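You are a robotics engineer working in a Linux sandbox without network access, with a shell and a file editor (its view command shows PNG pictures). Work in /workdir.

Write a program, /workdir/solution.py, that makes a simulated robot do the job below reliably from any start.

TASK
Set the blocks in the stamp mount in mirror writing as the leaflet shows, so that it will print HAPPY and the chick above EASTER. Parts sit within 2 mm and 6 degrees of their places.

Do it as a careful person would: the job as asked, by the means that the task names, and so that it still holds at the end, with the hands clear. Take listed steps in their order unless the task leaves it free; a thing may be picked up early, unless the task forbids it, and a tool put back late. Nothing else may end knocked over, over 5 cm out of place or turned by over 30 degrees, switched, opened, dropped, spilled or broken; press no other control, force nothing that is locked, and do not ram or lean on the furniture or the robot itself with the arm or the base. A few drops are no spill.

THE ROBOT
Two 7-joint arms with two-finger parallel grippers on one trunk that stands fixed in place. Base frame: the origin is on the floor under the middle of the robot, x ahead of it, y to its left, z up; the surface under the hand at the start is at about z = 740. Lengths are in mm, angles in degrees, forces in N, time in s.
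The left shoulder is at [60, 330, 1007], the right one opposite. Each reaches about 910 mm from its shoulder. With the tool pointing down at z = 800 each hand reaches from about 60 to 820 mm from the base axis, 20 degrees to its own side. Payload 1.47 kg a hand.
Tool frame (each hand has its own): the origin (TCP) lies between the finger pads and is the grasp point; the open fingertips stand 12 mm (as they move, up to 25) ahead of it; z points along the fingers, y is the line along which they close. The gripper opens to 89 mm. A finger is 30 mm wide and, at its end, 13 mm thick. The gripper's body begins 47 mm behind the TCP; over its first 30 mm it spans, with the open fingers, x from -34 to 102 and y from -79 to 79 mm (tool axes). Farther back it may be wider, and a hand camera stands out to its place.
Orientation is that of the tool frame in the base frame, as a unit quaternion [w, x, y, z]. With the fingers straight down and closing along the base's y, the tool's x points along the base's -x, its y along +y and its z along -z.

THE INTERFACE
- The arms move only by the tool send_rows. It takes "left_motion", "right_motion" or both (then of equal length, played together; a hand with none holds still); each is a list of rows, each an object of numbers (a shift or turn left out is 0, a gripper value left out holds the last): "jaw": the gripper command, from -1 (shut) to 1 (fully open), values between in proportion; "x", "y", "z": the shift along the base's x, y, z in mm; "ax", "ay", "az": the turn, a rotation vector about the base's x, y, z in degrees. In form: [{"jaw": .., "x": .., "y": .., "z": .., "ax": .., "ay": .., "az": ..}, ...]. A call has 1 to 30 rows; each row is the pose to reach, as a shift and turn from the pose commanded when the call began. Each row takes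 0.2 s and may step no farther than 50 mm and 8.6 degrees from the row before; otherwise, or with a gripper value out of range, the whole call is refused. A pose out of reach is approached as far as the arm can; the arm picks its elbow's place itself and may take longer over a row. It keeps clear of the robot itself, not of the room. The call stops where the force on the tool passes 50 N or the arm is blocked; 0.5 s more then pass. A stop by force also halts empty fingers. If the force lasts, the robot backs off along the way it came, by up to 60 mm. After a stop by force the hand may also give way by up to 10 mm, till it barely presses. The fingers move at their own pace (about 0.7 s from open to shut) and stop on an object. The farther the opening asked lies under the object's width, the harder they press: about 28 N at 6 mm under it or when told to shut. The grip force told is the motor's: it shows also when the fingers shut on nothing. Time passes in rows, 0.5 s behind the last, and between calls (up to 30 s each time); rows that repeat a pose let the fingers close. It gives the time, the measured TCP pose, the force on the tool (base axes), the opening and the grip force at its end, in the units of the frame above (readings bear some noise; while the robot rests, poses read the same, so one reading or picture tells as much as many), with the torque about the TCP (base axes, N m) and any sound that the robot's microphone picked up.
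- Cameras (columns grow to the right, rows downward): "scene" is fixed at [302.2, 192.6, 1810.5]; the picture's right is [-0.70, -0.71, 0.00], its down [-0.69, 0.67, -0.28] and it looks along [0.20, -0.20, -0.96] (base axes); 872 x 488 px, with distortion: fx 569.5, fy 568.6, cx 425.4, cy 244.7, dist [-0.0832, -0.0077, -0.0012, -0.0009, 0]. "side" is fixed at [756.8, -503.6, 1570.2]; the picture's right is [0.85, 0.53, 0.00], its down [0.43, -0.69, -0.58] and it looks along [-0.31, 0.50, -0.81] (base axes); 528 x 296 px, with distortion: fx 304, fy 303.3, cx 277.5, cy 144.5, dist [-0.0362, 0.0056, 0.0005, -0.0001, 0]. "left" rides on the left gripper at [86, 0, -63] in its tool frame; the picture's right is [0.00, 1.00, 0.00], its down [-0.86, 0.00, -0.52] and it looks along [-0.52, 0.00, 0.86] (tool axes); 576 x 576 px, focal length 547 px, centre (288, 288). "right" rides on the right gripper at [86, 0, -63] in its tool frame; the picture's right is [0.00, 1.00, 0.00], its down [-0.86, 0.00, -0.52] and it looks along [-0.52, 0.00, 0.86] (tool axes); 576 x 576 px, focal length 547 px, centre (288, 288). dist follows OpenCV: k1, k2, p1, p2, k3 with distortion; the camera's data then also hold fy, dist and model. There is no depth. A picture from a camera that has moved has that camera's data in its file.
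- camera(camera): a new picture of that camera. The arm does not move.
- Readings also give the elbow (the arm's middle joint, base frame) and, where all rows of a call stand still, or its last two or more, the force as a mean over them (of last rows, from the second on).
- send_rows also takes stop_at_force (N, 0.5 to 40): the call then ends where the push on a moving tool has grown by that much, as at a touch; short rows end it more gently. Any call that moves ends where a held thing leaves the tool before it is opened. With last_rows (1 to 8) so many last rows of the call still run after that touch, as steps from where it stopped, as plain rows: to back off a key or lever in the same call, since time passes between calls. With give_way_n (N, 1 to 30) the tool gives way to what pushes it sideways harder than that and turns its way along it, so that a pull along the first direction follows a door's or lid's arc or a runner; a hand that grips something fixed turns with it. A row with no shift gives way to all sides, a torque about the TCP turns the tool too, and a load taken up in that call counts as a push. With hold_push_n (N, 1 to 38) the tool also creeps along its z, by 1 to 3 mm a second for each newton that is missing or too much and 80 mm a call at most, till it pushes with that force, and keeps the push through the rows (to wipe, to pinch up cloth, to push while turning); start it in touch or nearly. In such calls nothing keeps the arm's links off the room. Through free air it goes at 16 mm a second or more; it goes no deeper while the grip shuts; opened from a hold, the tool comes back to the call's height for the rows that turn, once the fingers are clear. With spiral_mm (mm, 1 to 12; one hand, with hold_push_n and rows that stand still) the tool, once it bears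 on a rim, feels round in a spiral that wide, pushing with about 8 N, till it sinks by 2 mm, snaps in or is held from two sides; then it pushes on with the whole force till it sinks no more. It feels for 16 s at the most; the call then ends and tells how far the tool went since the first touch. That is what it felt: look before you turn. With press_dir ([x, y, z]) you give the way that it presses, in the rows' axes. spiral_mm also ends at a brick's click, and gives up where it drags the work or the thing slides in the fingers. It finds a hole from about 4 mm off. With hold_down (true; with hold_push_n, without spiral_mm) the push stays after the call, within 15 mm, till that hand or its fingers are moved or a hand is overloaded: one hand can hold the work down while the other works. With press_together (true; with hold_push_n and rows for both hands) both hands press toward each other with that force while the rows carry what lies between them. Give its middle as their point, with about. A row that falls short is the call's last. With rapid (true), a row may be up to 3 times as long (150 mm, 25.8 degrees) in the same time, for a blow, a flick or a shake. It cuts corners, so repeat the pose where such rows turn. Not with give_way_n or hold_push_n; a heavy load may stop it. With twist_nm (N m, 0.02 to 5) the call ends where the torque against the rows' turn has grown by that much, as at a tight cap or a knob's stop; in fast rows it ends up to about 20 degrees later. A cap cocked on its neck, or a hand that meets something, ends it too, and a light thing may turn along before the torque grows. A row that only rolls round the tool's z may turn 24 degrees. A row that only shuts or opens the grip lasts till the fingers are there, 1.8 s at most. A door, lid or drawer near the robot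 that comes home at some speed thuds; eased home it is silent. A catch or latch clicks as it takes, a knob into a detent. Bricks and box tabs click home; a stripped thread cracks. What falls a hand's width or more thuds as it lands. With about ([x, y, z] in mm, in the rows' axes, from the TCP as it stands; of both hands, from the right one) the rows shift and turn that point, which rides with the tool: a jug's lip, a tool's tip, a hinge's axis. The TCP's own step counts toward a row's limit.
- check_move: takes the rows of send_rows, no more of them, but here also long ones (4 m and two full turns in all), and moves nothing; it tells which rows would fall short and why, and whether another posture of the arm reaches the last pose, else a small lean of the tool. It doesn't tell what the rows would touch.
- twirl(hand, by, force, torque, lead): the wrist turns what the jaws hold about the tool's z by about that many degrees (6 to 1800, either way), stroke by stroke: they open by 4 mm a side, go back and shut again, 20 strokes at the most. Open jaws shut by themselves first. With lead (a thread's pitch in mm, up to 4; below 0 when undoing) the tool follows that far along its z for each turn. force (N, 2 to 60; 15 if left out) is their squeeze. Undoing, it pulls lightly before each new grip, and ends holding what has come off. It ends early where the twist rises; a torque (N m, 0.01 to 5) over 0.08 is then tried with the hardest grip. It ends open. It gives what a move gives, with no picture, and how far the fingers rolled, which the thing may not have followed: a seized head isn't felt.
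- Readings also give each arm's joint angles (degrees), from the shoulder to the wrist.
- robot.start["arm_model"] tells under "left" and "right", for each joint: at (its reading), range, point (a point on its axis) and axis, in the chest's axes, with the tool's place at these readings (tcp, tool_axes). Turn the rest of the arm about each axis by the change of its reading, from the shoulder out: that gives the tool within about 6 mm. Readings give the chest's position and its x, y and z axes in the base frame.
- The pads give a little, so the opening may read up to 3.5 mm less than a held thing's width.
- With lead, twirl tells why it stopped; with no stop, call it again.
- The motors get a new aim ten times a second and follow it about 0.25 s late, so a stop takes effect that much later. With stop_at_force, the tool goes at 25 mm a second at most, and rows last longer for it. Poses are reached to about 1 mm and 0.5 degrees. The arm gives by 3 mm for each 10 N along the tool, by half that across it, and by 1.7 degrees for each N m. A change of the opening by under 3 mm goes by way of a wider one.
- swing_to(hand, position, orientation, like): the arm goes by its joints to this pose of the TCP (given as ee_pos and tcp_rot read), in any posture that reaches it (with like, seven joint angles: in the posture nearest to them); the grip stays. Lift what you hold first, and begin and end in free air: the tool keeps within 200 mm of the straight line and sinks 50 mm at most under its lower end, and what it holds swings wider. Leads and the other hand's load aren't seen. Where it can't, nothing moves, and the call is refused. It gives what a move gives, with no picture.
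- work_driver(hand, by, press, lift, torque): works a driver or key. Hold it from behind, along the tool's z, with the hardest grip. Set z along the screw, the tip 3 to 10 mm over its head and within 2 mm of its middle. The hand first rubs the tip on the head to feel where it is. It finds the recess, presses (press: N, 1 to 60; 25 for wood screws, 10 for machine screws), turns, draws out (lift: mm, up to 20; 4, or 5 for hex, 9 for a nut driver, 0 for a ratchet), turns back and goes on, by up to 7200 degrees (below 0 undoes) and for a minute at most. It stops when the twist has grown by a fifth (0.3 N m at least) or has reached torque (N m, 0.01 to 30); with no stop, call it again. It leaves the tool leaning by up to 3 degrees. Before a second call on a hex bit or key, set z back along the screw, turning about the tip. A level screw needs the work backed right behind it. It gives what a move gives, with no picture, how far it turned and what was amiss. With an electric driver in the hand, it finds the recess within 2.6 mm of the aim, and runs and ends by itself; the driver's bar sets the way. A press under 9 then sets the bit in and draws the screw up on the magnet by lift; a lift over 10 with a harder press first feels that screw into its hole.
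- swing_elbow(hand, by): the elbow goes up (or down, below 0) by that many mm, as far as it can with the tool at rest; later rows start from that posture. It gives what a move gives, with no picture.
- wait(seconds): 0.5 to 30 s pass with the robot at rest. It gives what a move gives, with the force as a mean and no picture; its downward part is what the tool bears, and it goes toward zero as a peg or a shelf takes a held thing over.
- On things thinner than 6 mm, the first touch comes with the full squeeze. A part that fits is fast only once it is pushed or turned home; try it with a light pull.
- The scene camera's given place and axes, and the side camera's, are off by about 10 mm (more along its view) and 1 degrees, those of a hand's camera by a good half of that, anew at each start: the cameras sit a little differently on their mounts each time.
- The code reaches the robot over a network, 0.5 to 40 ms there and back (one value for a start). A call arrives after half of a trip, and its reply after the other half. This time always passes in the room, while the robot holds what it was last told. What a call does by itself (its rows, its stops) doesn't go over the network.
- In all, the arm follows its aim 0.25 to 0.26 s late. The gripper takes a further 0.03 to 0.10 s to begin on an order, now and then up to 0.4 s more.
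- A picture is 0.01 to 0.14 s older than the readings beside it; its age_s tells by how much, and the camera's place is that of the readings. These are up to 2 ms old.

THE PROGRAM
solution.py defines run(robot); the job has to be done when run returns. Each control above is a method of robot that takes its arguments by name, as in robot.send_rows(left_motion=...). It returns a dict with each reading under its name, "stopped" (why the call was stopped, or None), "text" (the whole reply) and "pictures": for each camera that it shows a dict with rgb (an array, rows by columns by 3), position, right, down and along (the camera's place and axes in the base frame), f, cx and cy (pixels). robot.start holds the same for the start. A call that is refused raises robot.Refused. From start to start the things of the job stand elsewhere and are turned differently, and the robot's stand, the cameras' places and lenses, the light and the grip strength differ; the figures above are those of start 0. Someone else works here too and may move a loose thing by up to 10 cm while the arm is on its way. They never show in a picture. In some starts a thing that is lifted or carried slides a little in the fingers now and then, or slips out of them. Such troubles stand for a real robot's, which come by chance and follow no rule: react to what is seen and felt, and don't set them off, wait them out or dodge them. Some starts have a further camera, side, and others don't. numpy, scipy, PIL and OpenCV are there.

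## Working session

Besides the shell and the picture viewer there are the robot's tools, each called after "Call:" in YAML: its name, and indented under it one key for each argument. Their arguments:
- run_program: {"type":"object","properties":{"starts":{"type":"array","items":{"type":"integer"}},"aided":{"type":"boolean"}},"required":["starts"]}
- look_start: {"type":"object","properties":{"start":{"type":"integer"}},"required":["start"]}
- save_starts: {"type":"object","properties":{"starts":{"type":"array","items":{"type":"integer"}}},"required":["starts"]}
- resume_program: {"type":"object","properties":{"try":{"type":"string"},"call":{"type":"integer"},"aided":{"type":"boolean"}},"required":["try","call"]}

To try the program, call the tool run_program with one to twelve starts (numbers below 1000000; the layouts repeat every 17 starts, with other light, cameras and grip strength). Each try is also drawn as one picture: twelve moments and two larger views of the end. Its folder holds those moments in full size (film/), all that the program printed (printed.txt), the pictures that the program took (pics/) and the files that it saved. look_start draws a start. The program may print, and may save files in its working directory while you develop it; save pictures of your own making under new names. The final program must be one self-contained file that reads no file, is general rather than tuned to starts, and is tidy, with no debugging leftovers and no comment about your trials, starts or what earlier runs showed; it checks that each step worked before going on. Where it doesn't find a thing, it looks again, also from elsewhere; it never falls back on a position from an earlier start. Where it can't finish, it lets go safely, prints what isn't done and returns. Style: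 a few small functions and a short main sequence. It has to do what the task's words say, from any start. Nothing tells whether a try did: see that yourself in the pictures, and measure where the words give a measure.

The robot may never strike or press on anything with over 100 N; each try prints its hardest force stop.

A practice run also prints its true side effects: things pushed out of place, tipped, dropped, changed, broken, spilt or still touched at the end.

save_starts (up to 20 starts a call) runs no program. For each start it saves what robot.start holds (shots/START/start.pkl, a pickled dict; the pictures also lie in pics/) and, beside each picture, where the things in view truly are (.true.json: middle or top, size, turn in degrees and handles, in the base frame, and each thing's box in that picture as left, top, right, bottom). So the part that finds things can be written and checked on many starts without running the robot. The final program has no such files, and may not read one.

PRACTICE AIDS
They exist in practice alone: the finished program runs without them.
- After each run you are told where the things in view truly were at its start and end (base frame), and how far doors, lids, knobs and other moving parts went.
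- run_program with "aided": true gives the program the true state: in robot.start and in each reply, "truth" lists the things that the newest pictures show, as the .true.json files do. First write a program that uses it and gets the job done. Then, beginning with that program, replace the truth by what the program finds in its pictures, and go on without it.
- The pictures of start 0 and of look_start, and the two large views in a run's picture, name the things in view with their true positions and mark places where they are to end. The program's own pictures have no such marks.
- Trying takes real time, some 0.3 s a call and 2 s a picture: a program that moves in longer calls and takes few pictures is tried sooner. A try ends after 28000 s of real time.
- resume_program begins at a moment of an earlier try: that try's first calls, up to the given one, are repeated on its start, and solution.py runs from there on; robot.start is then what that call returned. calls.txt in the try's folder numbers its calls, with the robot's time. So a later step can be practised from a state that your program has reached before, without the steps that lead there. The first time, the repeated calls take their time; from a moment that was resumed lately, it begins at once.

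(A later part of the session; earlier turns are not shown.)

```bash
cd /workdir && ls -la . src dev runs && wc -l src/*.py && cat mk.sh && cat src/a_head.py src/b_vision.py
```

```text
.:
total 104
drwxr-xr-x 11 agent agent  4096 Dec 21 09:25 .
drwxr-xr-x 22 root  root   4096 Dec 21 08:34 ..
drwxr-xr-x  2 agent agent  4096 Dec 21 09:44 __pycache__
drwxr-xr-x  2 agent agent  4096 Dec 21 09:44 dev
-rw-r--r--  1 agent agent   185 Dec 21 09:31 mk.sh
drwxr-xr-x  2 agent agent  4096 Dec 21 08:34 pics
drwxr-xr-x 14 agent agent  4096 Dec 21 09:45 runs
drwxr-xr-x 19 agent agent  4096 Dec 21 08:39 shots
-rw-r--r--  1 agent agent 55639 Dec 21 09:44 solution.py
drwxr-xr-x  2 agent agent  4096 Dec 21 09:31 src
drwxr-xr-x  2 agent agent  4096 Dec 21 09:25 src_v1
drwxr-xr-x  3 agent agent  4096 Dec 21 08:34 start0
drwxr-xr-x  2 agent agent  4096 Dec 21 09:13 v

dev:
total 4484
drwxr-xr-x  2 agent agent   4096 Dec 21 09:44 .
drwxr-xr-x 11 agent agent   4096 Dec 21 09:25 ..
-rw-r--r--  1 agent agent   1878 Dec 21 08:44 base.py
-rw-r--r--  1 agent agent    944 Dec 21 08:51 chk.py
-rw-r--r--  1 agent agent   1361 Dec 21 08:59 dims.py
-rw-r--r--  1 agent agent   2233 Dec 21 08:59 dims2.py
-rw-r--r--  1 agent agent 489344 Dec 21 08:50 face_A.npy
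-rw-r--r--  1 agent agent 489344 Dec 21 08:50 face_E.npy
-rw-r--r--  1 agent agent 489344 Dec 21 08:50 face_H.npy
-rw-r--r--  1 agent agent 489344 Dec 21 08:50 face_P.npy
-rw-r--r--  1 agent agent 489344 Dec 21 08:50 face_R.npy
-rw-r--r--  1 agent agent 489344 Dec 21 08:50 face_S.npy
-rw-r--r--  1 agent agent 489344 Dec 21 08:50 face_T.npy
-rw-r--r--  1 agent agent 489344 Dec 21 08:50 face_Y.npy
-rw-r--r--  1 agent agent 489344 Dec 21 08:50 face_chick.npy
-rw-r--r--  1 agent agent   4159 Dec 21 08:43 fit1.py
-rw-r--r--  1 agent agent   4167 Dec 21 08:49 fit2.py
-rw-r--r--  1 agent agent   4354 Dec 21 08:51 fit3.py
-rw-r--r--  1 agent agent   3978 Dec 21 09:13 fitgeo.py
-rw-r--r--  1 agent agent    814 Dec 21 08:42 geo.py
-rw-r--r--  1 agent agent   1810 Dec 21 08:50 glyphview.py
-rw-r--r--  1 agent agent    981 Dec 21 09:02 hooks.py
-rw-r--r--  1 agent agent    375 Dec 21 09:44 judge.py
-rw-r--r--  1 agent agent    590 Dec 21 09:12 mont.py
-rw-r--r--  1 agent agent    759 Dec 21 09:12 rl.py
-rw-r--r--  1 agent agent  54658 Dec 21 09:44 sol.py
-rw-r--r--  1 agent agent    639 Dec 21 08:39 sum.py
-rw-r--r--  1 agent agent    961 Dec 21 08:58 tc.py
-rw-r--r--  1 agent agent   1346 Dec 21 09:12 th.py
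-rw-r--r--  1 agent agent    716 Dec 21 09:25 th2.py
-rw-r--r--  1 agent agent    647 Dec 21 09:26 th3.py
-rw-r--r--  1 agent agent   1098 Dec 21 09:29 th4.py
-rw-r--r--  1 agent agent    795 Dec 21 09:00 tl.py
-rw-r--r--  1 agent agent   1789 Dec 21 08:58 tv.py

runs:
total 56
drwxr-xr-x 14 agent agent 4096 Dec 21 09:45 .
drwxr-xr-x 11 agent agent 4096 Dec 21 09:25 ..
drwxr-xr-x  4 agent agent 4096 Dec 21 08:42 002_start0
drwxr-xr-x  4 agent agent 4096 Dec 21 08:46 003_start0
drwxr-xr-x  4 agent agent 4096 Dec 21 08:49 004_start0
drwxr-xr-x  4 agent agent 4096 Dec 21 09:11 005_start0
drwxr-xr-x  4 agent agent 4096 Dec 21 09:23 006_start0
drwxr-xr-x  4 agent agent 4096 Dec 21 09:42 007_start0
drwxr-xr-x  4 agent agent 4096 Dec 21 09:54 008_start1
drwxr-xr-x  4 agent agent 4096 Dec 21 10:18 008_start2
drwxr-xr-x  4 agent agent 4096 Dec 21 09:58 008_start3
drwxr-xr-x  4 agent agent 4096 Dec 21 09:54 008_start4
drwxr-xr-x  4 agent agent 4096 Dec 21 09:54 008_start5
drwxr-xr-x  4 agent agent 4096 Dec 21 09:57 008_start6

src:
total 72
drwxr-xr-x  2 agent agent  4096 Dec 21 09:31 .
drwxr-xr-x 11 agent agent  4096 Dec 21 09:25 ..
-rw-r--r--  1 agent agent  3897 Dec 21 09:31 a_head.py
-rw-r--r--  1 agent agent 19412 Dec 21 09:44 b_vision.py
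-rw-r--r--  1 agent agent  7784 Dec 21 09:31 c_arm.py
-rw-r--r--  1 agent agent  6195 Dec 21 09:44 d_scene.py
-rw-r--r--  1 agent agent  4612 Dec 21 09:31 e_plan.py
-rw-r--r--  1 agent agent 12758 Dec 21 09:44 f_job.py
  113 src/a_head.py
  391 src/b_vision.py
  166 src/c_arm.py
  124 src/d_scene.py
   86 src/e_plan.py
  298 src/f_job.py
 1178 total
cat src/[a-z]_*.py > dev/sol.py; if [ "$1" = final ]; then grep -v '#D$' dev/sol.py > solution.py; else cat dev/sol.py dev/hooks.py > solution.py; fi; python3 -m py_compile solution.py
"""Set the letter blocks in the stamp mount, in mirror writing and in the leaflet's order.

Lengths are in mm and angles in degrees. A pose is a 4x4 matrix. A block's frame lies in its
middle, with z out of its face and y towards the head of its letter. The mount's frame lies on its
top, amid the pockets, with x away from the red stripe.
"""
import itertools
from collections import Counter, namedtuple

import cv2
import numpy as np
from scipy.optimize import least_squares
from scipy.spatial.transform import Rotation

TEXT = "HAPPY*EASTER"  # the star stands for the chick
SAME_WHEN_TURNED = "HS"

BLOCK = np.array([10.5, 13.5, 15.0])  # half sizes, without the raised letter
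BODY_TOP, ROUNDING = 13.1, 0.6  # of the coloured body
PLATE = np.array([9.8, 12.87, 14.65])  # the white face: half sizes and height
W, H = 6.22, 9.25  # half sizes of a letter's centre lines
BOWL = [(W, -H), (W, H), (-2.45, H), (-5.6, 7.4), (-W, 4.35), (-5.6, 0.95), (-2.45, -1), (W, -1)]
HOOK = [(-5.95, 6.6), (-3.15, H), (3.15, H), (5.95, 6.55), (5.95, 3.3), (3.25, 1), (0, 0)]
STROKES = {
    "H": [[(-W, -H), (-W, H)], [(W, -H), (W, H)], [(-W, 0), (W, 0)]],
    "A": [[(-W, -H), (0, H), (W, -H)], [(-4, -3.35), (4, -3.35)]],
    "P": [BOWL],
    "Y": [[(-W, H), (0, -0.35), (W, H)], [(0, -0.35), (0, -H)]],
    "E": [[(-W, H), (W, H), (W, -H), (-W, -H)], [(W, 0), (-3.75, 0)]],
    "S": [HOOK, [(-x, -y) for x, y in HOOK]],
    "T": [[(-6, H), (6, H)], [(0, H), (0, -H)]],
    "R": [BOWL, [(-0.6, -1), (-W, -H)]],
    "*": [[(-1.35, -7.1), (-1.35, -9.55)], [(3, -7.1), (3, -9.55)]],
}
STROKE_RADIUS = 1.27
CHICK_OVALS = [((-2.5, 6.4), (3.95, 3.95)), ((0.7, -1.95), (6.8, 5.3))]
CHICK_TIPS = [[(-9.4, 6.6), (-5.9, 7.85), (-5.9, 5.3)], [(9.1, 2.95), (5.1, 1.75), (6.4, -0.3)]]

POCKETS = [np.array([x, 27.0 * (k - 2.5), 0.0]) for x in (26.0, -26.0) for k in range(6)]
POCKET = np.array([14.0, 11.0, 13.0])  # half length, half width, depth
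STRIPE = (np.array([-53.45, 0.0, 0.0]), np.array([4.0, 85.0]))  # middle, half sizes
MOUNT = (np.array([-1.0, 0.0, -19.0]), np.array([60.0, 95.0, 19.0]))
BOARD = (np.array([29.0, 0.0, -42.0]), np.array([170.0, 420.0, 4.0]))
TABLE = (np.array([0.0, 0.0, -96.0]), np.array([2000.0, 2000.0, 50.0]))
BOARD_LEVEL, TABLE_LEVEL = -38.0, -46.0  # in the mount's frame
TABLE_Z = 740.0
LEAFLET_LEAN = 25.0
CLOSE = 300.0  # from within this distance, a picture tells whether a block is in its pocket

CAMERA_AT = np.array([86.1, 0.0, -63.3])  # in the tool frame
CAMERA_AXES = np.array([[0, -0.8559, -0.5171], [1, 0, 0], [0, -0.5171, 0.8559]])


# ---------------------------------------------------------------- geometry

def shift(x=0.0, y=0.0, z=0.0):
    pose = np.eye(4)
    pose[:3, 3] = x, y, z
    return pose


def turn(x=0.0, y=0.0, z=0.0):
    pose = np.eye(4)
    pose[:3, :3] = cv2.Rodrigues(np.radians([x, y, z], dtype=float))[0]
    return pose


def nudge(six):
    return shift(*six[:3]) @ turn(*six[3:6])


def make_pose(axes, place):
    pose = shift(*place)
    pose[:3, :3] = Rotation.from_matrix(axes).as_matrix()
    return pose


def inverse(pose):
    return np.linalg.inv(pose)


def apply(pose, points):
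    return points @ pose[:3, :3].T + pose[:3, 3]


def turn_between(a, b):
    """The rotation vector, in base axes, that turns pose a into pose b."""
    return Rotation.from_matrix(b[:3, :3] @ a[:3, :3].T).as_rotvec(degrees=True)


def between(a, b, share):
    return make_pose((turn(*share * turn_between(a, b)) @ a)[:3, :3], (a + share * (b - a))[:3, 3])


def distance(a, b):
    return np.linalg.norm(a[:3, 3] - b[:3, 3])


def angle(a, b):
    return np.linalg.norm(turn_between(a, b))


def heading(vector):
    return np.degrees(np.arctan2(vector[1], vector[0]))


def tilt(pose):
    return np.degrees(np.arccos(np.clip(pose[2, 2], -1, 1)))


def unit(vectors):
    return vectors / (np.linalg.norm(vectors, axis=-1, keepdims=True) + 1e-9)


# ---------------------------------------------------------------- pictures and outlines

class View:
    """A hand camera's picture and the pose from which it was taken."""

    def __init__(self, picture, tcp, error):
        axes = np.array([picture[k] for k in ("right", "down", "along")]).T
        self.tool = make_pose(axes @ CAMERA_AXES.T, tcp)
        self.rgb = cv2.GaussianBlur(picture["rgb"].astype(np.float32), (0, 0), 0.6)
        self.centre = np.array([picture["cx"], picture["cy"]]) - 0.5
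        self.given_f = picture["f"]
        self.correct(error)

    def correct(self, error):
        """Allow for the camera's shift, turn and focal length error (per cent)."""
        self.pose = self.tool @ make_pose(CAMERA_AXES, CAMERA_AT) @ nudge(error)
        self.place = self.pose[:3, 3]
        self.f = self.given_f * (1 + error[6] / 100)

    def project(self, points):
        local = (points - self.place) @ self.pose[:3, :3]
        return self.f * local[..., :2] / np.maximum(local[..., 2:], 1.0) + self.centre

    def rays(self, pixels):
        local = np.c_[(pixels - self.centre) / self.f, np.ones(len(pixels))]
        return local @ self.pose[:3, :3].T

    def on_level(self, pixels, z):
        rays = self.rays(pixels)
        return self.place + rays * (z - self.place[2]) / np.minimum(rays[:, 2:], -0.05)

    def holds(self, pixels, margin):
        size = np.array(self.rgb.shape[1::-1])
        return np.all((pixels > margin) & (pixels < size - 1 - margin), axis=-1)

    def sees(self, points, boxes):
        """Which points are not hidden behind any of the boxes."""
        free = np.ones(len(points), bool)
        for pose, half in boxes:
            eye, ends = apply(inverse(pose), self.place), apply(inverse(pose), points)
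            a, b = ((side * half - eye) / (ends - eye + 1e-9) for side in (-1, 1))
            enters, leaves = np.minimum(a, b).max(axis=1), np.maximum(a, b).min(axis=1)
            free &= (enters > leaves) | (enters < 0) | (enters > 1)
        return free

    def colours(self, pixels):
        table = pixels.reshape(len(pixels), -1, 2).astype(np.float32)
        found = cv2.remap(self.rgb, table, None, cv2.INTER_LINEAR, borderMode=cv2.BORDER_REPLICATE)
        return found.reshape(*pixels.shape[:-1], 3)


ANY_CHANGE, BRIGHTER, WHITER, LESS_WHITE = range(4)


def rectangle(middle, half, step, kind):
    """Outline rows: a point, the way along the edge, the way out, and what changes on the way out."""
    rows = []
    for axis, side in itertools.product((0, 1), (-1, 1)):
        out, along = side * np.eye(3)[axis], np.eye(3)[1 - axis]
        reach = half[1 - axis] - 1.5
        for t in np.linspace(-reach, reach, int(2 * reach / step) + 2):
            rows.append(np.r_[middle + out * half[axis] + along * t, along, out, kind])
    return np.array(rows)


def find_edges(view, pose, outline, span):
    """The picture's edges within span pixels of an outline: model points, pixels, normals."""
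    points = apply(pose, outline[:, :3])
    at = view.project(points)
    along = unit(view.project(points + outline[:, 3:6] @ pose[:3, :3].T * 0.1) - at)
    out = view.project(points + outline[:, 6:9] @ pose[:3, :3].T * 0.1) - at
    normals = along[:, ::-1] * [1, -1]
    normals *= np.where(np.sum(normals * out, axis=1) < 0, -1, 1)[:, None]
    steps = np.arange(-span - 1, span + 1.01, 0.5)
    line = at[:, None] + normals[:, None] * steps[:, None]
    profile = sum(view.colours(line + along[:, None] * t) for t in (-1, 0, 1)) / 3
    change = profile[:, 2:] - profile[:, :-2]
    whiteness = 1.5 * profile.min(axis=2) - profile.max(axis=2)
    whitening = whiteness[:, 2:] - whiteness[:, :-2]
    kinds = [np.linalg.norm(change, axis=2) / 1.7, change[..., 1:].mean(axis=2), whitening, -whitening]
    strength, steps = np.choose(outline[:, 9:].astype(int), kinds), steps[1:-1]
    peak = (strength[:, 1:-1] >= strength[:, :-2]) & (strength[:, 1:-1] > strength[:, 2:])
    rank = strength[:, 1:-1] * peak / (1 + (steps[1:-1] / span) ** 2)
    best, rows = rank.argmax(axis=1) + 1, np.arange(len(at))
    before, top, after = (strength[rows, best + k] for k in (-1, 0, 1))
    offset = steps[best] + 0.25 * (after - before) / np.maximum(2 * top - before - after, 1e-6)
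    good = (rank.max(axis=1) > 2.0) & view.holds(at, 4)
    return outline[good, :3], (at + normals * offset[:, None])[good], normals[good]


def edge_errors(view, pose, edges):
    points, pixels, normals = edges
    return np.sum((view.project(apply(pose, points)) - pixels) * normals, axis=1)


def fit_pose(view, pose, outline, spans, spread):
    """Move a pose till its outline lies on the picture's edges. The spread says how far each of
    its six freedoms is expected to be off. Gives the pose and the share of edges that agree."""
    six, spread = np.zeros(6), np.asarray(spread, float)
    for span in spans:
        now = pose @ nudge(six)
        edges = find_edges(view, now, outline(view, now), span)
        for _ in range(4):
            errors = edge_errors(view, pose @ nudge(six), edges)
            slope = np.stack([edge_errors(view, pose @ nudge(six + d), edges) - errors
                              for d in 0.01 * np.eye(6)], axis=1) / 0.01
            weighted = slope.T / (1 + (errors / (0.25 * span)) ** 2)
            six = six - np.linalg.solve(weighted @ slope + np.diag(spread ** -2),
                                        weighted @ errors + six / spread ** 2)
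    pose = pose @ nudge(six)
    rows = outline(view, pose)
    visible = view.holds(view.project(apply(pose, rows[:, :3])), 4).sum()
    return pose, np.sum(abs(edge_errors(view, pose, edges)) < 1.0) / max(visible, 20)


# ---------------------------------------------------------------- finding the blocks

def draw_face(letter, scale=20):
    """The face of a block, true where it is red; rows run against y."""
    def pixels(points):
        return np.round((np.array(points) * [1, -1] + [10, 13]) * scale - 0.5).astype(np.int32)

    face = np.zeros((26 * scale, 20 * scale), np.uint8)
    cv2.polylines(face, [pixels(s) for s in STROKES[letter]], False, 1, int(2 * STROKE_RADIUS * scale))
    if letter == "*":
        for middle, half in CHICK_OVALS:
            size = [int(h * scale) for h in half]
            cv2.ellipse(face, pixels(middle).tolist(), size, 0, 0, 360, 1, -1)
        cv2.fillPoly(face, [pixels(t) for t in CHICK_TIPS], 1)
    return face


def letter_rods(letter, scale=20):
    """Outline rows along the cores of a letter's round strokes."""
    height = PLATE[2] + (0.7 if letter == "*" else 0.35)
    rows = []
    for contour in cv2.findContours(draw_face(letter), cv2.RETR_LIST, cv2.CHAIN_APPROX_NONE)[0]:
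        line = ((contour[:, 0] + 0.5) / scale - [10, 13]) * [1, -1]
        ahead, behind = unit(np.roll(line, -12, 0) - line), unit(line - np.roll(line, 12, 0))
        for point, a, b in list(zip(line, ahead, behind))[::24]:
            if a @ b > 0.85:
                x, y = unit(a + b)
                rows.append([*point - STROKE_RADIUS * np.array([y, -x]), height, x, y, 0, y, -x, 0, WHITER])
    return np.array(rows)


def standardise(rows):
    rows = rows - rows.mean(axis=-1, keepdims=True)
    return rows / (np.linalg.norm(rows, axis=-1, keepdims=True) + 1e-6)


def face_pattern(letter):
    small = cv2.resize(1.0 - draw_face(letter), (20, 26), interpolation=cv2.INTER_AREA)
    return standardise(cv2.GaussianBlur(small, (0, 0), 0.7)[1:-1, 1:-1].ravel())


LETTERS = list(STROKES)
PATTERNS = np.array([face_pattern(k) for k in LETTERS])
FACE_GRID = np.array([[x, y, PLATE[2] + 0.5] for y in np.arange(11.5, -12, -1)
                      for x in np.arange(-8.5, 9)])
FACE_CORNERS = PLATE * [[-1, 1, 1], [1, 1, 1], [1, -1, 1], [-1, -1, 1]]
LETTER_RODS = {k: letter_rods(k) for k in LETTERS}
PLATE_OUTLINE = rectangle(PLATE * [0, 0, 1], PLATE, 1.5, LESS_WHITE)
BODY_RODS = np.array([
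    np.r_[sides * (BLOCK - ROUNDING) + t * (sides == 0), sides == 0, sides, ANY_CHANGE]
    for sides in map(np.array, itertools.product((-1, 0, 1), (-1, 0, 1), (-1, 0)))
    if np.count_nonzero(sides) == 2
    for t in np.linspace(-0.82, 0.82, 18) * BLOCK[sides == 0]])


def rod_outline(rods, eye, radius):
    """Rows on the cores of round edges, moved out to where the eye sees their outline."""
    out = unit(np.cross(rods[:, 3:6], rods[:, :3] - eye))
    out *= np.sign(np.sum(out * rods[:, 6:9], axis=1))[:, None]
    return np.c_[rods[:, :3] + radius * out, rods[:, 3:6], out, rods[:, 9]]


def block_outline(letter):
    """What shows of a block at a pose: its letter, the white face's rim and the body's silhouette."""
    def outline(view, pose):
        eye = apply(inverse(pose), view.place)
        facing = (BODY_RODS[:, 6:9] * eye - BLOCK) / np.linalg.norm(eye)
        body = BODY_RODS[(np.sum(facing > 0, axis=1) == 1) & (facing.max(axis=1) > 0.15)]
        plate = PLATE_OUTLINE.copy()
        plate[np.sum((eye - plate[:, :3]) * plate[:, 6:9], axis=1) > 0, 2] = BODY_TOP
        return np.r_[rod_outline(LETTER_RODS[letter], eye, STROKE_RADIUS - 0.05), plate,
                     rod_outline(body, eye, ROUNDING - 0.08)]
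    return outline


def likeness(view, pose, letter):
    """How well the picture shows this letter, red on white, on a block at this pose."""
    colours = view.colours(view.project(apply(pose, FACE_GRID)))
    pattern = PATTERNS[LETTERS.index(letter)]
    ink, ground = (np.median(colours[part], axis=0) + 1 for part in (pattern < -0.04, pattern > 0.02))
    if ink[0] / ink[1] < 1.25 * ground[0] / ground[1]:
        return 0.0
    return standardise(colours[:, 1] / (colours[:, 0] + 20)) @ pattern


def white_quads(view, wanted):
    """Four-cornered patches that are whiter than what surrounds them, at wanted pixels."""
    whiteness = np.log(view.rgb.min(axis=2) + 8)
    neutral = whiteness - np.log(view.rgb.max(axis=2) + 8)
    quads = []
    for image, levels in ((whiteness, np.arange(3.9, 5.55, 0.13)),
                          (neutral, np.arange(-0.45, -0.05, 0.07))):
        for level in levels:
            mask = (image > level).astype(np.uint8)
            for contour in cv2.findContours(mask, cv2.RETR_LIST, cv2.CHAIN_APPROX_SIMPLE)[0]:
                hull = cv2.convexHull(contour)
                area = cv2.contourArea(hull)
                if len(hull) < 4 or not 100 < area < 30000 or not wanted(hull.mean(axis=0)):
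                    continue
                quad = cv2.approxPolyN(hull.astype(np.float32), 4).reshape(-1, 2)
                if len(quad) == 4 and area > 0.85 * cv2.contourArea(quad):
                    quad = quad + 0.5 * unit(quad - quad.mean(axis=0))
                    quads.append(quad if cv2.contourArea(quad, True) > 0 else quad[::-1])
    return quads


def read_quad(view, quad):
    """The likeliest letter in a patch: score, letter and the corners in the face's order."""
    best = (-1.0, None, None)
    for k in range(4):
        corners = np.ascontiguousarray(np.roll(quad, k, axis=0), np.float32)
        warp = cv2.getPerspectiveTransform(FACE_CORNERS[:, :2].astype(np.float32), corners)
        colours = view.colours(cv2.perspectiveTransform(FACE_GRID[None, :, :2], warp)[0])
        scores = PATTERNS @ standardise(colours[:, 1] / (colours[:, 0] + 20))
        if scores.max() > best[0]:
            best = (scores.max(), LETTERS[scores.argmax()], corners)
    return best


def upright_guess(view, corners):
    """The pose of an upright block whose face has these corners in the picture."""
    flat = view.on_level(corners, view.place[2] - 1) - view.place
    across = flat[1] + flat[2] - flat[0] - flat[3]
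    up = flat[0] + flat[1] - flat[2] - flat[3]
    height = 4 * np.sqrt(PLATE[0] * PLATE[1] / (abs(np.cross(across, up)[2]) + 1e-12))
    way = unit(across) + np.cross(unit(up), [0, 0, 1])
    return shift(*view.place + flat.mean(axis=0) * height) @ turn(z=heading(way)) @ shift(z=-PLATE[2])


def leaning_guesses(view, corners):
    """The two poses, leaning in any way, that give a face these corners in the picture."""
    lens = np.array([[view.f, 0, view.centre[0]], [0, view.f, view.centre[1]], [0, 0, 1]])
    _, turns, places, _ = cv2.solvePnPGeneric(FACE_CORNERS * [1, 1, 0], corners.astype(float), lens,
                                              None, flags=cv2.SOLVEPNP_IPPE)
    return [view.pose @ nudge(np.r_[p.ravel(), np.degrees(t.ravel())]) @ shift(z=-PLATE[2])
            for t, p in zip(turns, places) if np.isfinite(t).all() and np.isfinite(p).all()]


def fit_block(view, letter, corners):
    """The best pose for a face; a block counts as upright unless it clearly is not."""
    span = max(2.0, np.linalg.norm(corners[0] - corners[2]) / 20)
    spans, outline = (span, span * 0.7, 1.5), block_outline(letter)
    pose, support = fit_pose(view, upright_guess(view, corners), outline, spans,
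                             [20, 20, 20, 0.02, 0.02, 10])
    fits = [(support + 0.12, pose)]
    if support < 0.85:
        for guess in leaning_guesses(view, corners):
            pose, support = fit_pose(view, guess, outline, spans, [20, 20, 20, 10, 10, 10])
            fits.append((support, pose))
    return max(fits, key=lambda fit: fit[0])


def find_blocks(view, wanted):
    """Letter and pose of each block whose face shows in the wanted part of the picture."""
    readings = sorted((read_quad(view, q) for q in white_quads(view, wanted)), key=lambda r: -r[0])
    found, tried = [], []
    for score, letter, corners in readings:
        middle, size = corners.mean(axis=0), np.linalg.norm(corners[0] - corners[2])
        if score < 0.55 or sum(np.linalg.norm(middle - m) < 0.3 * size for m in tried) >= 3:
            continue
        tried.append(middle)
        support, pose = fit_block(view, letter, corners)
        if (support > 0.6 and likeness(view, pose, letter) > 0.75
                and TABLE_Z - 15 < pose[2, 3] < TABLE_Z + 120):
            found.append((letter, pose))
            tried += [middle] * 2
    return found


def fit_held_block(view, letter, hold):
    """The pose of the block between the fingers, in the tool's frame. Its depth and lean are
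    better known from the grasp than from the picture, unless it has clearly slid."""
    outline, fits = block_outline(letter), []
    for lean in (0, -12, 12, -25, 25):
        guesses = [view.tool @ shift(x, 0, abs(x) / 2) @ shift(*hold[:3, 3]) @ turn(y=lean)
                   @ make_pose(hold[:3, :3], (0, 0, 0)) for x in np.arange(-9, 9.1, 0.75)]
        guess = max(guesses, key=lambda pose: likeness(view, pose, letter))
        fits.append(fit_pose(view, guess, outline, (8, 5, 3, 2, 1.5), [4, 1, 4, 0.5, 6, 0.5]))
    pose, support = max(fits, key=lambda fit: fit[1])
    seen = inverse(view.tool) @ pose
    print("   free", seen[:3, 3], (seen - hold)[:3, 3], turn_between(hold, seen), round(support, 2))  #D
    if abs(seen[2, 3] - hold[2, 3]) < 1.6 and angle(seen, hold) < 3.5:
        way = seen[:3, 3] - CAMERA_AT
        guess = make_pose(hold[:3, :3], seen[:3, 3] + way * (hold[2, 3] - seen[2, 3]) / way[2])
        pose, _ = fit_pose(view, view.tool @ guess, outline, (4, 3), [2, 1, 0.01, 0.01, 0.01, 0.5])
    return inverse(view.tool) @ pose, support


# ---------------------------------------------------------------- finding the mount

POCKET_OUTLINES = [rectangle(p, POCKET, 4, BRIGHTER) for p in POCKETS]
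STRIPE_OUTLINE = rectangle(*STRIPE, 4, BRIGHTER)
MOUNT_OUTLINE = np.concatenate(POCKET_OUTLINES + [STRIPE_OUTLINE])
RIM_OUTLINE = rectangle(MOUNT[0] * [1, 1, 0], MOUNT[1], 4, ANY_CHANGE)
RIM_OUTLINE = RIM_OUTLINE[np.any(abs(RIM_OUTLINE[:, :2]) < MOUNT[1][:2] - 12, axis=1)]


def stripe_guesses(view, z):
    """Poses of the mount that would explain a long red stripe in the picture."""
    redness = view.rgb[..., 0] / (view.rgb[..., 1] + 10)
    for level in (1.9, 1.55, 2.3):
        mask = (redness > level).astype(np.uint8)
        for contour in cv2.findContours(mask, cv2.RETR_LIST, cv2.CHAIN_APPROX_SIMPLE)[0]:
            flat = view.on_level(contour[:, 0], z)[:, :2].astype(np.float32)
            middle, size, way = cv2.minAreaRect(flat)
            if 150 < max(size) < 190 and 4 < min(size) < 14:
                for half_turn in (0, 180):
                    yaw = way + half_turn + (90 if size[0] > size[1] else 0)
                    guess = shift(*middle, z) @ turn(z=yaw) @ shift(*-STRIPE[0])
                    closer = (1 - 2 * STRIPE[1][1] / max(size)) * (view.place - [*middle, z])
                    yield shift(*closer) @ guess


def find_mount(view, outline):
    """The mount's pose, if its stripe and enough of the given outline show in the picture."""
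    for guess in stripe_guesses(view, TABLE_Z - TABLE_LEVEL):
        scale = view.f / np.linalg.norm(guess[:3, 3] - view.place)
        pose, support = fit_pose(view, guess, lambda *_: outline, (3 * scale, 1.5 * scale, 2, 1.5),
                                 [10, 10, 10, 0.3, 0.3, 3])
        if support > 0.6:
            return pose
    return None


def calibrate(sightings, outline):
    """The camera's error and the mount's pose that agree best with all (view, pose) sightings."""
    edges = [find_edges(view, pose, outline, 1.5) for view, pose in sightings]
    start = sightings[0][1]
    spread = np.array([8, 8, 8, 1, 1, 1, 0.5, 50, 50, 50, 2, 2, 5])

    def errors(guess):
        for view, _ in sightings:
            view.correct(guess[:7])
        pose = start @ nudge(guess[7:])
        return np.concatenate([edge_errors(view, pose, e) for (view, _), e in zip(sightings, edges)]
                              + [guess / spread])

    rough = least_squares(errors, np.zeros(13)).x
    best = least_squares(errors, rough, loss="soft_l1", f_scale=0.5)
    return best.x[:7], start @ nudge(best.x[7:]), np.median(abs(best.fun))


# ---------------------------------------------------------------- finding the leaflet

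def paper_foot(view, mount):
    """Points, in the mount's frame, where white paper first shows on the table beyond the board."""
    xs, ys = np.meshgrid(np.arange(150.0, 400, 2), np.arange(-500.0, 500, 5))
    grid = np.stack([xs, ys, np.full_like(xs, TABLE_LEVEL)], axis=-1)
    pixels = view.project(apply(mount, grid))
    colours = view.colours(pixels)
    wood = np.median(colours[:, :20, 2] / (colours[:, :20, 0] + 1))
    white = (colours[..., 2] > (wood + 0.2) * colours[..., 0]) & (colours.min(axis=2) > 75)
    inside = view.holds(pixels, 2)
    begins = inside[:, :-3] & ~white[:, :-3] & inside[:, 3:]
    begins &= white[:, 1:-2] & white[:, 2:-1] & white[:, 3:]
    rows = np.flatnonzero(begins.any(axis=1))
    return grid[rows, begins[rows].argmax(axis=1)]


def leaflet_box(points):
    """The leaning leaflet as a box in the mount's frame, from the longest line in its foot points."""
    best = (15, None)
    for yaw in np.arange(-30, 30.5, 1.0):
        local = apply(turn(z=-yaw), points)
        for x in np.unique(np.round(local[:, 0])):
            near = local[abs(local[:, 0] - x) < 2.5, 1]
            if len(near) > best[0]:
                low, high = np.percentile(near, [3, 97])
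                best = (len(near), (yaw, x, (low + high) / 2, max((high - low) / 2 + 20, 215)))
    if best[1] is None:
        return None
    yaw, x, y, half_width = best[1]
    pose = turn(z=yaw) @ shift(x, y, TABLE_LEVEL) @ turn(y=LEAFLET_LEAN) @ shift(40, 0, 150)
    return pose, np.array([40, half_width, 170])
```

```bash
cd /workdir && cat src/c_arm.py src/d_scene.py
```

```text
# ---------------------------------------------------------------- the arms

class Trouble(Exception):
    """A step did not work as planned; the scene has to be looked at again."""


def tool_down(yaw, lean=0.0):
    """Fingers down; at yaw 0 the camera is on the robot's side, and a lean raises it."""
    return turn(z=yaw) @ turn(y=180 + lean)


def tool_yaw(pose):
    return heading(pose[:3, 1]) - 90


def finger_length(gap):
    """How far the fingertips stand ahead of the TCP."""
    return np.interp(gap, [0, 18, 27, 36, 44, 67, 89], [24.3, 25.3, 25.1, 24.7, 23.8, 19.4, 12])


def hand_boxes(gap):
    """The gripper's body, the wrist, the camera, the fingers and their links: (pose, half sizes)."""
    tip = finger_length(gap)
    boxes = [([0, 0, -70], [34, 79, 28]), ([-10, 0, -175], [52, 55, 105]), ([86, 0, -66], [17, 15, 19])]
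    for side in (-1, 1):
        boxes.append(([0, side * (gap / 2 + 6.5), tip - 19], [15, 6.5, 19]))
        boxes.append(([0, side * (gap / 2 + 17), tip - 54], [15, 17, 16]))
    return [(shift(*middle), np.array(half, float)) for middle, half in boxes]


def clearance(pose, boxes, obstacles):
    """The least gap between boxes that ride on a pose and the obstacles; below 0 they overlap."""
    if not obstacles:
        return np.inf
    a, a_half = (np.array(part) for part in zip(*boxes))
    b, b_half = (np.array(part) for part in zip(*obstacles))
    seen = np.linalg.inv(pose @ a)[:, None] @ b
    axes, place = seen[..., :3, :3], seen[..., :3, 3]
    along_a = abs(place) - a_half[:, None] - np.einsum("abij,bj->abi", abs(axes), b_half)
    along_b = (abs(np.einsum("abi,abij->abj", place, axes)) - b_half
               - np.einsum("abij,ai->abj", abs(axes), a_half))
    return np.maximum(along_a.max(axis=2), along_b.max(axis=2)).min()


class Arm:
    def __init__(self, robot, side):
        self.robot, self.side = robot, side
        self.sign = 1 if side == "left" else -1
        self.shoulder = np.array(robot.start["chest position"]) + [60, 330 * self.sign, 0]
        self.camera_error = np.r_[np.zeros(6), 0.3]
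        self.keep_off = []  # tall things that the hand must go round
        self.load = None
        self.read(robot.start)
        self.aim = self.pose  # the commanded pose, about which the measured one scatters

    def read(self, reply):
        w, x, y, z = reply[f"{self.side}_tcp_rot"]
        axes = Rotation.from_quat([x, y, z, w]).as_matrix()
        self.pose = make_pose(axes, reply[f"{self.side}_ee_pos"])
        self.gap = reply[f"{self.side}_finger_gap"]
        self.joints = np.array(reply[f"{self.side}_joint angles"])
        self.reply = reply  #D

    def look(self):
        picture = self.robot.camera(camera=self.side)["pictures"][self.side]
        return View(picture, self.pose[:3, 3], self.camera_error)

    def bearing(self, place):
        return heading(place - self.shoulder)

    def winding(self, pose):
        """The wrist's turn, 0 to 360; at either end the camera points at the shoulder."""
        return (tool_yaw(pose) - self.bearing(pose[:3, 3])) % 360

    def spare_reach(self, pose):
        along = pose[:3, 2]
        way = pose[:3, 3] - 247 * along - self.shoulder
        return 649 - np.linalg.norm(way - 76 * unit(way - along * (way @ along)))

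    def can_reach(self, pose):
        return self.spare_reach(pose) > 8 and 12 < self.winding(pose) < 348

    def within_reach(self, pose):
        """The pose, drawn towards the shoulder as far as the arm's length and tall things demand."""
        way, boxes = unit((self.shoulder - pose[:3, 3]) * [1, 1, 0]), hand_boxes(70)
        for _ in range(100):
            if self.spare_reach(pose) > 12 and clearance(pose, boxes, self.keep_off) > 6:
                break
            pose = shift(*3 * way) @ pose
        return pose

    def send(self, poses, gap=None, **options):
        """Play one row for each pose; gives the reason if the call was stopped."""
        steps = [np.r_[pose[:3, 3] - self.aim[:3, 3], turn_between(self.aim, pose)] for pose in poses]
        rows = [dict(zip(("x", "y", "z", "ax", "ay", "az"), map(float, step))) for step in steps]
        if gap is not None:
            rows[0]["jaw"] = float(np.clip(gap / 44.5 - 1, -1, 1))
        reply = self.robot.send_rows(**{f"{self.side}_motion": rows}, **options)
        self.read(reply)
        arrived = not reply["stopped"] and self.is_at(poses[-1], 4)
        self.aim = between(poses[-1], self.pose, 0.3) if arrived else self.pose
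        if self.load and self.gap < self.load.grasp.width - 5:
            letter, self.load = self.load.letter, None
            raise Trouble(f"{letter} slipped out of the fingers")
        return reply["stopped"]

    def is_at(self, pose, tolerance):
        return distance(self.pose, pose) < tolerance and angle(self.pose, pose) < tolerance / 2

    def open_to(self, gap):
        self.send([self.aim] * 3, gap)

    def path_to(self, target, pace):
        """Poses along the straight line to a target, turning the way that the wrist allows."""
        start = self.aim
        wound = self.winding(start)
        wound += 360 * np.round((180 + self.sign * self.joints[6] - wound) / 360)
        yaw = self.winding(target) - wound + self.bearing(target[:3, 3]) - self.bearing(start[:3, 3])
        unturned = make_pose((turn(z=-yaw) @ target)[:3, :3], target[:3, 3])
        count = int(max(distance(start, target) / pace, (abs(yaw) + angle(start, unturned)) / 7.5)) + 1
        path = [between(start, unturned, t) for t in np.arange(1, count + 1) / count]
        return [make_pose((turn(z=yaw * k / count) @ pose)[:3, :3], pose[:3, 3])
                for k, pose in enumerate(path, 1)]

    def follow(self, path, gap=None):
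        for first in range(0, len(path), 22):
            part = path[first:first + 22]
            stopped = self.send(part, gap)
            if stopped or not self.is_at(part[-1], 8):
                raise Trouble(f"the {self.side} hand did not get to its goal: {stopped or 'fell short'}")

    def move(self, target, gap=None):
        """Go straight to a pose through free air."""
        self.follow(self.path_to(target, 25), gap)

    def feel(self, target, force=4):
        """Go slowly towards a pose till something is touched; gives the way that is left."""
        self.send(self.path_to(target, max(4, distance(self.aim, target) / 20)), stop_at_force=force)
        return distance(self.pose, target)

    def rise(self, z):
        if self.pose[2, 3] < z - 4:
            self.move(self.within_reach(shift(z=z - self.aim[2, 3]) @ self.aim))

    def travel(self, target, z, gap=None):
        """Go to a pose without coming lower than z on the way there."""
        self.rise(z)
        above = shift(z=max(z - target[2, 3], 0)) @ target
        self.follow([self.within_reach(pose) for pose in self.path_to(above, 30)], gap)
        if distance(self.aim, target) > 3:
            self.move(target)

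    def park(self):
        """Go up and aside, and take the plain posture with the elbow up."""
        home = shift(310, 450 * self.sign, TABLE_Z + 240) @ tool_down(100 * self.sign)
        if distance(self.pose, home) > 10:
            wound = np.clip(180 + self.sign * self.joints[6], 30, 330)
            self.travel(shift(*home[:3, 3]) @ tool_down(wound + self.bearing(home[:3, 3])), TABLE_Z + 160)
            x, y, z, w = Rotation.from_matrix(home[:3, :3]).as_quat()
            like = [-self.sign * self.bearing(home[:3, 3]), -45, 0, 150, 0, 75,
                    self.sign * (self.winding(home) - 180)]
            self.read(self.robot.swing_to(hand=self.side, position=home[:3, 3].tolist(),
                                          orientation=[w, x, y, z], like=list(map(float, like))))
            self.aim = self.pose


# ---------------------------------------------------------------- what is known of the scene

class Block:
    def __init__(self, letter, pose, reach):
        self.letter, self.pose, self.reach = letter, pose, reach  # reach: from how far it was seen


def block_box(pose):
    return pose @ shift(z=0.7), BLOCK + [0, 0, 0.7]


class Scene:
    def __init__(self):
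        self.mount = None
        self.leaflet = None
        self.filled = set()  # pockets seen to hold their block
        self.loose = []  # the other blocks that have been seen
        self.lost_at = None  # where the latest block went missing

    def level(self, height):
        """The base z of a height in the mount's frame."""
        return self.mount[2, 3] + height

    def seats(self, k):
        """The poses in which a block sits rightly in pocket k."""
        seat = self.mount @ shift(*POCKETS[k]) @ shift(z=BLOCK[2] - POCKET[2])
        return [seat @ turn(z=yaw) for yaw in ((-90, 90) if TEXT[k] in SAME_WHEN_TURNED else (-90,))]

    def missing(self):
        """The letters of the blocks whose place is not known."""
        known = Counter(b.letter for b in self.loose) + Counter(TEXT[k] for k in self.filled)
        return list((Counter(TEXT) - known).elements())

    def block_boxes(self, but=None):
        poses = [b.pose for b in self.loose if b is not but] + [self.seats(k)[0] for k in self.filled]
        return [block_box(pose) for pose in poses]

    def obstacles(self, but=None):
        ground = [(self.mount @ shift(*middle), half) for middle, half in (TABLE, BOARD, MOUNT)]
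        return ground + self.block_boxes(but) + ([self.leaflet] if self.leaflet else [])

    def on_leaflet(self, view, pixels):
        """Whether a pixel shows the leaflet, clear of any block that stands before it."""
        if self.leaflet is None:
            return False
        pose, half = self.leaflet
        local = apply(inverse(pose), view.on_level(pixels, self.level(TABLE_LEVEL + 38)))[0]
        return local[0] > -half[0] and abs(local[1]) < 1.6 * half[1]

    def rest_on_ground(self, view, pose):
        """Slide an upright block along the line of sight onto the level on which it must stand."""
        reach = np.linalg.norm(pose[:3, 3] - view.place)
        place = apply(inverse(self.mount), pose[:3, 3])
        if np.all(abs(place - MOUNT[0])[:2] < MOUNT[1][:2]):
            levels = [0.0, -POCKET[2]]
        elif np.all(abs(place - BOARD[0])[:2] < BOARD[1][:2] - 12):
            levels = [BOARD_LEVEL]
        else:
            levels = [BOARD_LEVEL, TABLE_LEVEL]
        z = min((self.level(h) + BLOCK[2] for h in levels), key=lambda h: abs(h - pose[2, 3]))
        if tilt(pose) > reach / 40 or abs(z - pose[2, 3]) > (reach / 70) ** 2:
            return pose
        face = view.project(apply(pose, PLATE[None] * [0, 0, 1]))
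        return shift(*view.on_level(face, z + PLATE[2])[0] - [0, 0, PLATE[2]]) @ turn(z=heading(pose[:3, 0]))

    def observe(self, view):
        """Note the blocks in a picture; gives the loose ones among them."""
        seen = []
        for letter, pose in find_blocks(view, lambda pixels: not self.on_leaflet(view, pixels)):
            pose = self.rest_on_ground(view, pose)
            seen.append(self.note(Block(letter, pose, np.linalg.norm(pose[:3, 3] - view.place)), seen))
        return [block for block in seen if block in self.loose]

    def note(self, block, fresh=()):
        """Put a sighting in the place of older ones, unless a much closer one agrees with it."""
        for old in [b for b in self.loose if distance(b.pose, block.pose) < 19]:
            self.loose.remove(old)
            if (old.letter == block.letter and old.reach < 0.8 * block.reach
                    and distance(old.pose, block.pose) < 0.025 * block.reach):
                block = old
        k = min(range(len(TEXT)), key=lambda k: distance(self.seats(k)[0], block.pose))
        sits = block.letter == TEXT[k] and any(
            distance(block.pose, seat) < 4 and angle(block.pose, seat) < 6 for seat in self.seats(k))
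        if sits and block.reach < CLOSE:
            self.filled.add(k)
        elif k in self.filled and distance(self.seats(k)[0], block.pose) < 19:
            if block.reach < CLOSE:
                self.filled.remove(k)
                self.loose.append(block)
        else:
            self.loose.append(block)
        twins = [b for b in self.loose if b.letter == block.letter]
        if len(twins) + sum(TEXT[i] == block.letter for i in self.filled) > TEXT.count(block.letter):
            self.loose.remove(min(twins, key=lambda b: (b is block, b in fresh, distance(b.pose, block.pose))))
        return block

    def lose(self, block):
        self.loose = [b for b in self.loose if b is not block]
        self.lost_at = block.pose[:3, 3]

    def mount_outline(self):
        pockets = [outline for k, outline in enumerate(POCKET_OUTLINES) if k not in self.filled]
        return np.concatenate(pockets + [STRIPE_OUTLINE, RIM_OUTLINE])

    def fit_mount(self, view, boxes):
        """The mount's pose as a close picture shows it between the blocks and these other boxes."""
        outline, boxes = self.mount_outline(), [(p, half + 2) for p, half in boxes + self.block_boxes()]
        outline = outline[view.sees(apply(self.mount, outline[:, :3]), boxes)]
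        best = (None, 0.5)
        for x, y in sorted(itertools.product((0, -3, 3, -6, 6), repeat=2), key=np.linalg.norm):
            fit = fit_pose(view, self.mount @ shift(x, y), lambda *_: outline, (8, 4, 2, 1.5),
                           [2, 2, 0.01, 0.01, 0.01, 0.5])
            best = max(best, fit, key=lambda fit: fit[1])
            if best[1] > 0.8:
                break
        print("   mount", None if best[0] is None else (best[0] - self.mount)[:3, 3], round(best[1], 2), None if best[0] is None else turn_between(self.mount, best[0]))  #D
        return best[0]

    def move_mount(self, pose):
        """Take over a new place of the mount, keeping its height."""
        yaw = heading(pose[:3, 0]) - heading(self.mount[:3, 0])
        self.mount = make_pose((turn(z=yaw) @ self.mount)[:3, :3], [*pose[:2, 3], self.mount[2, 3]])
```

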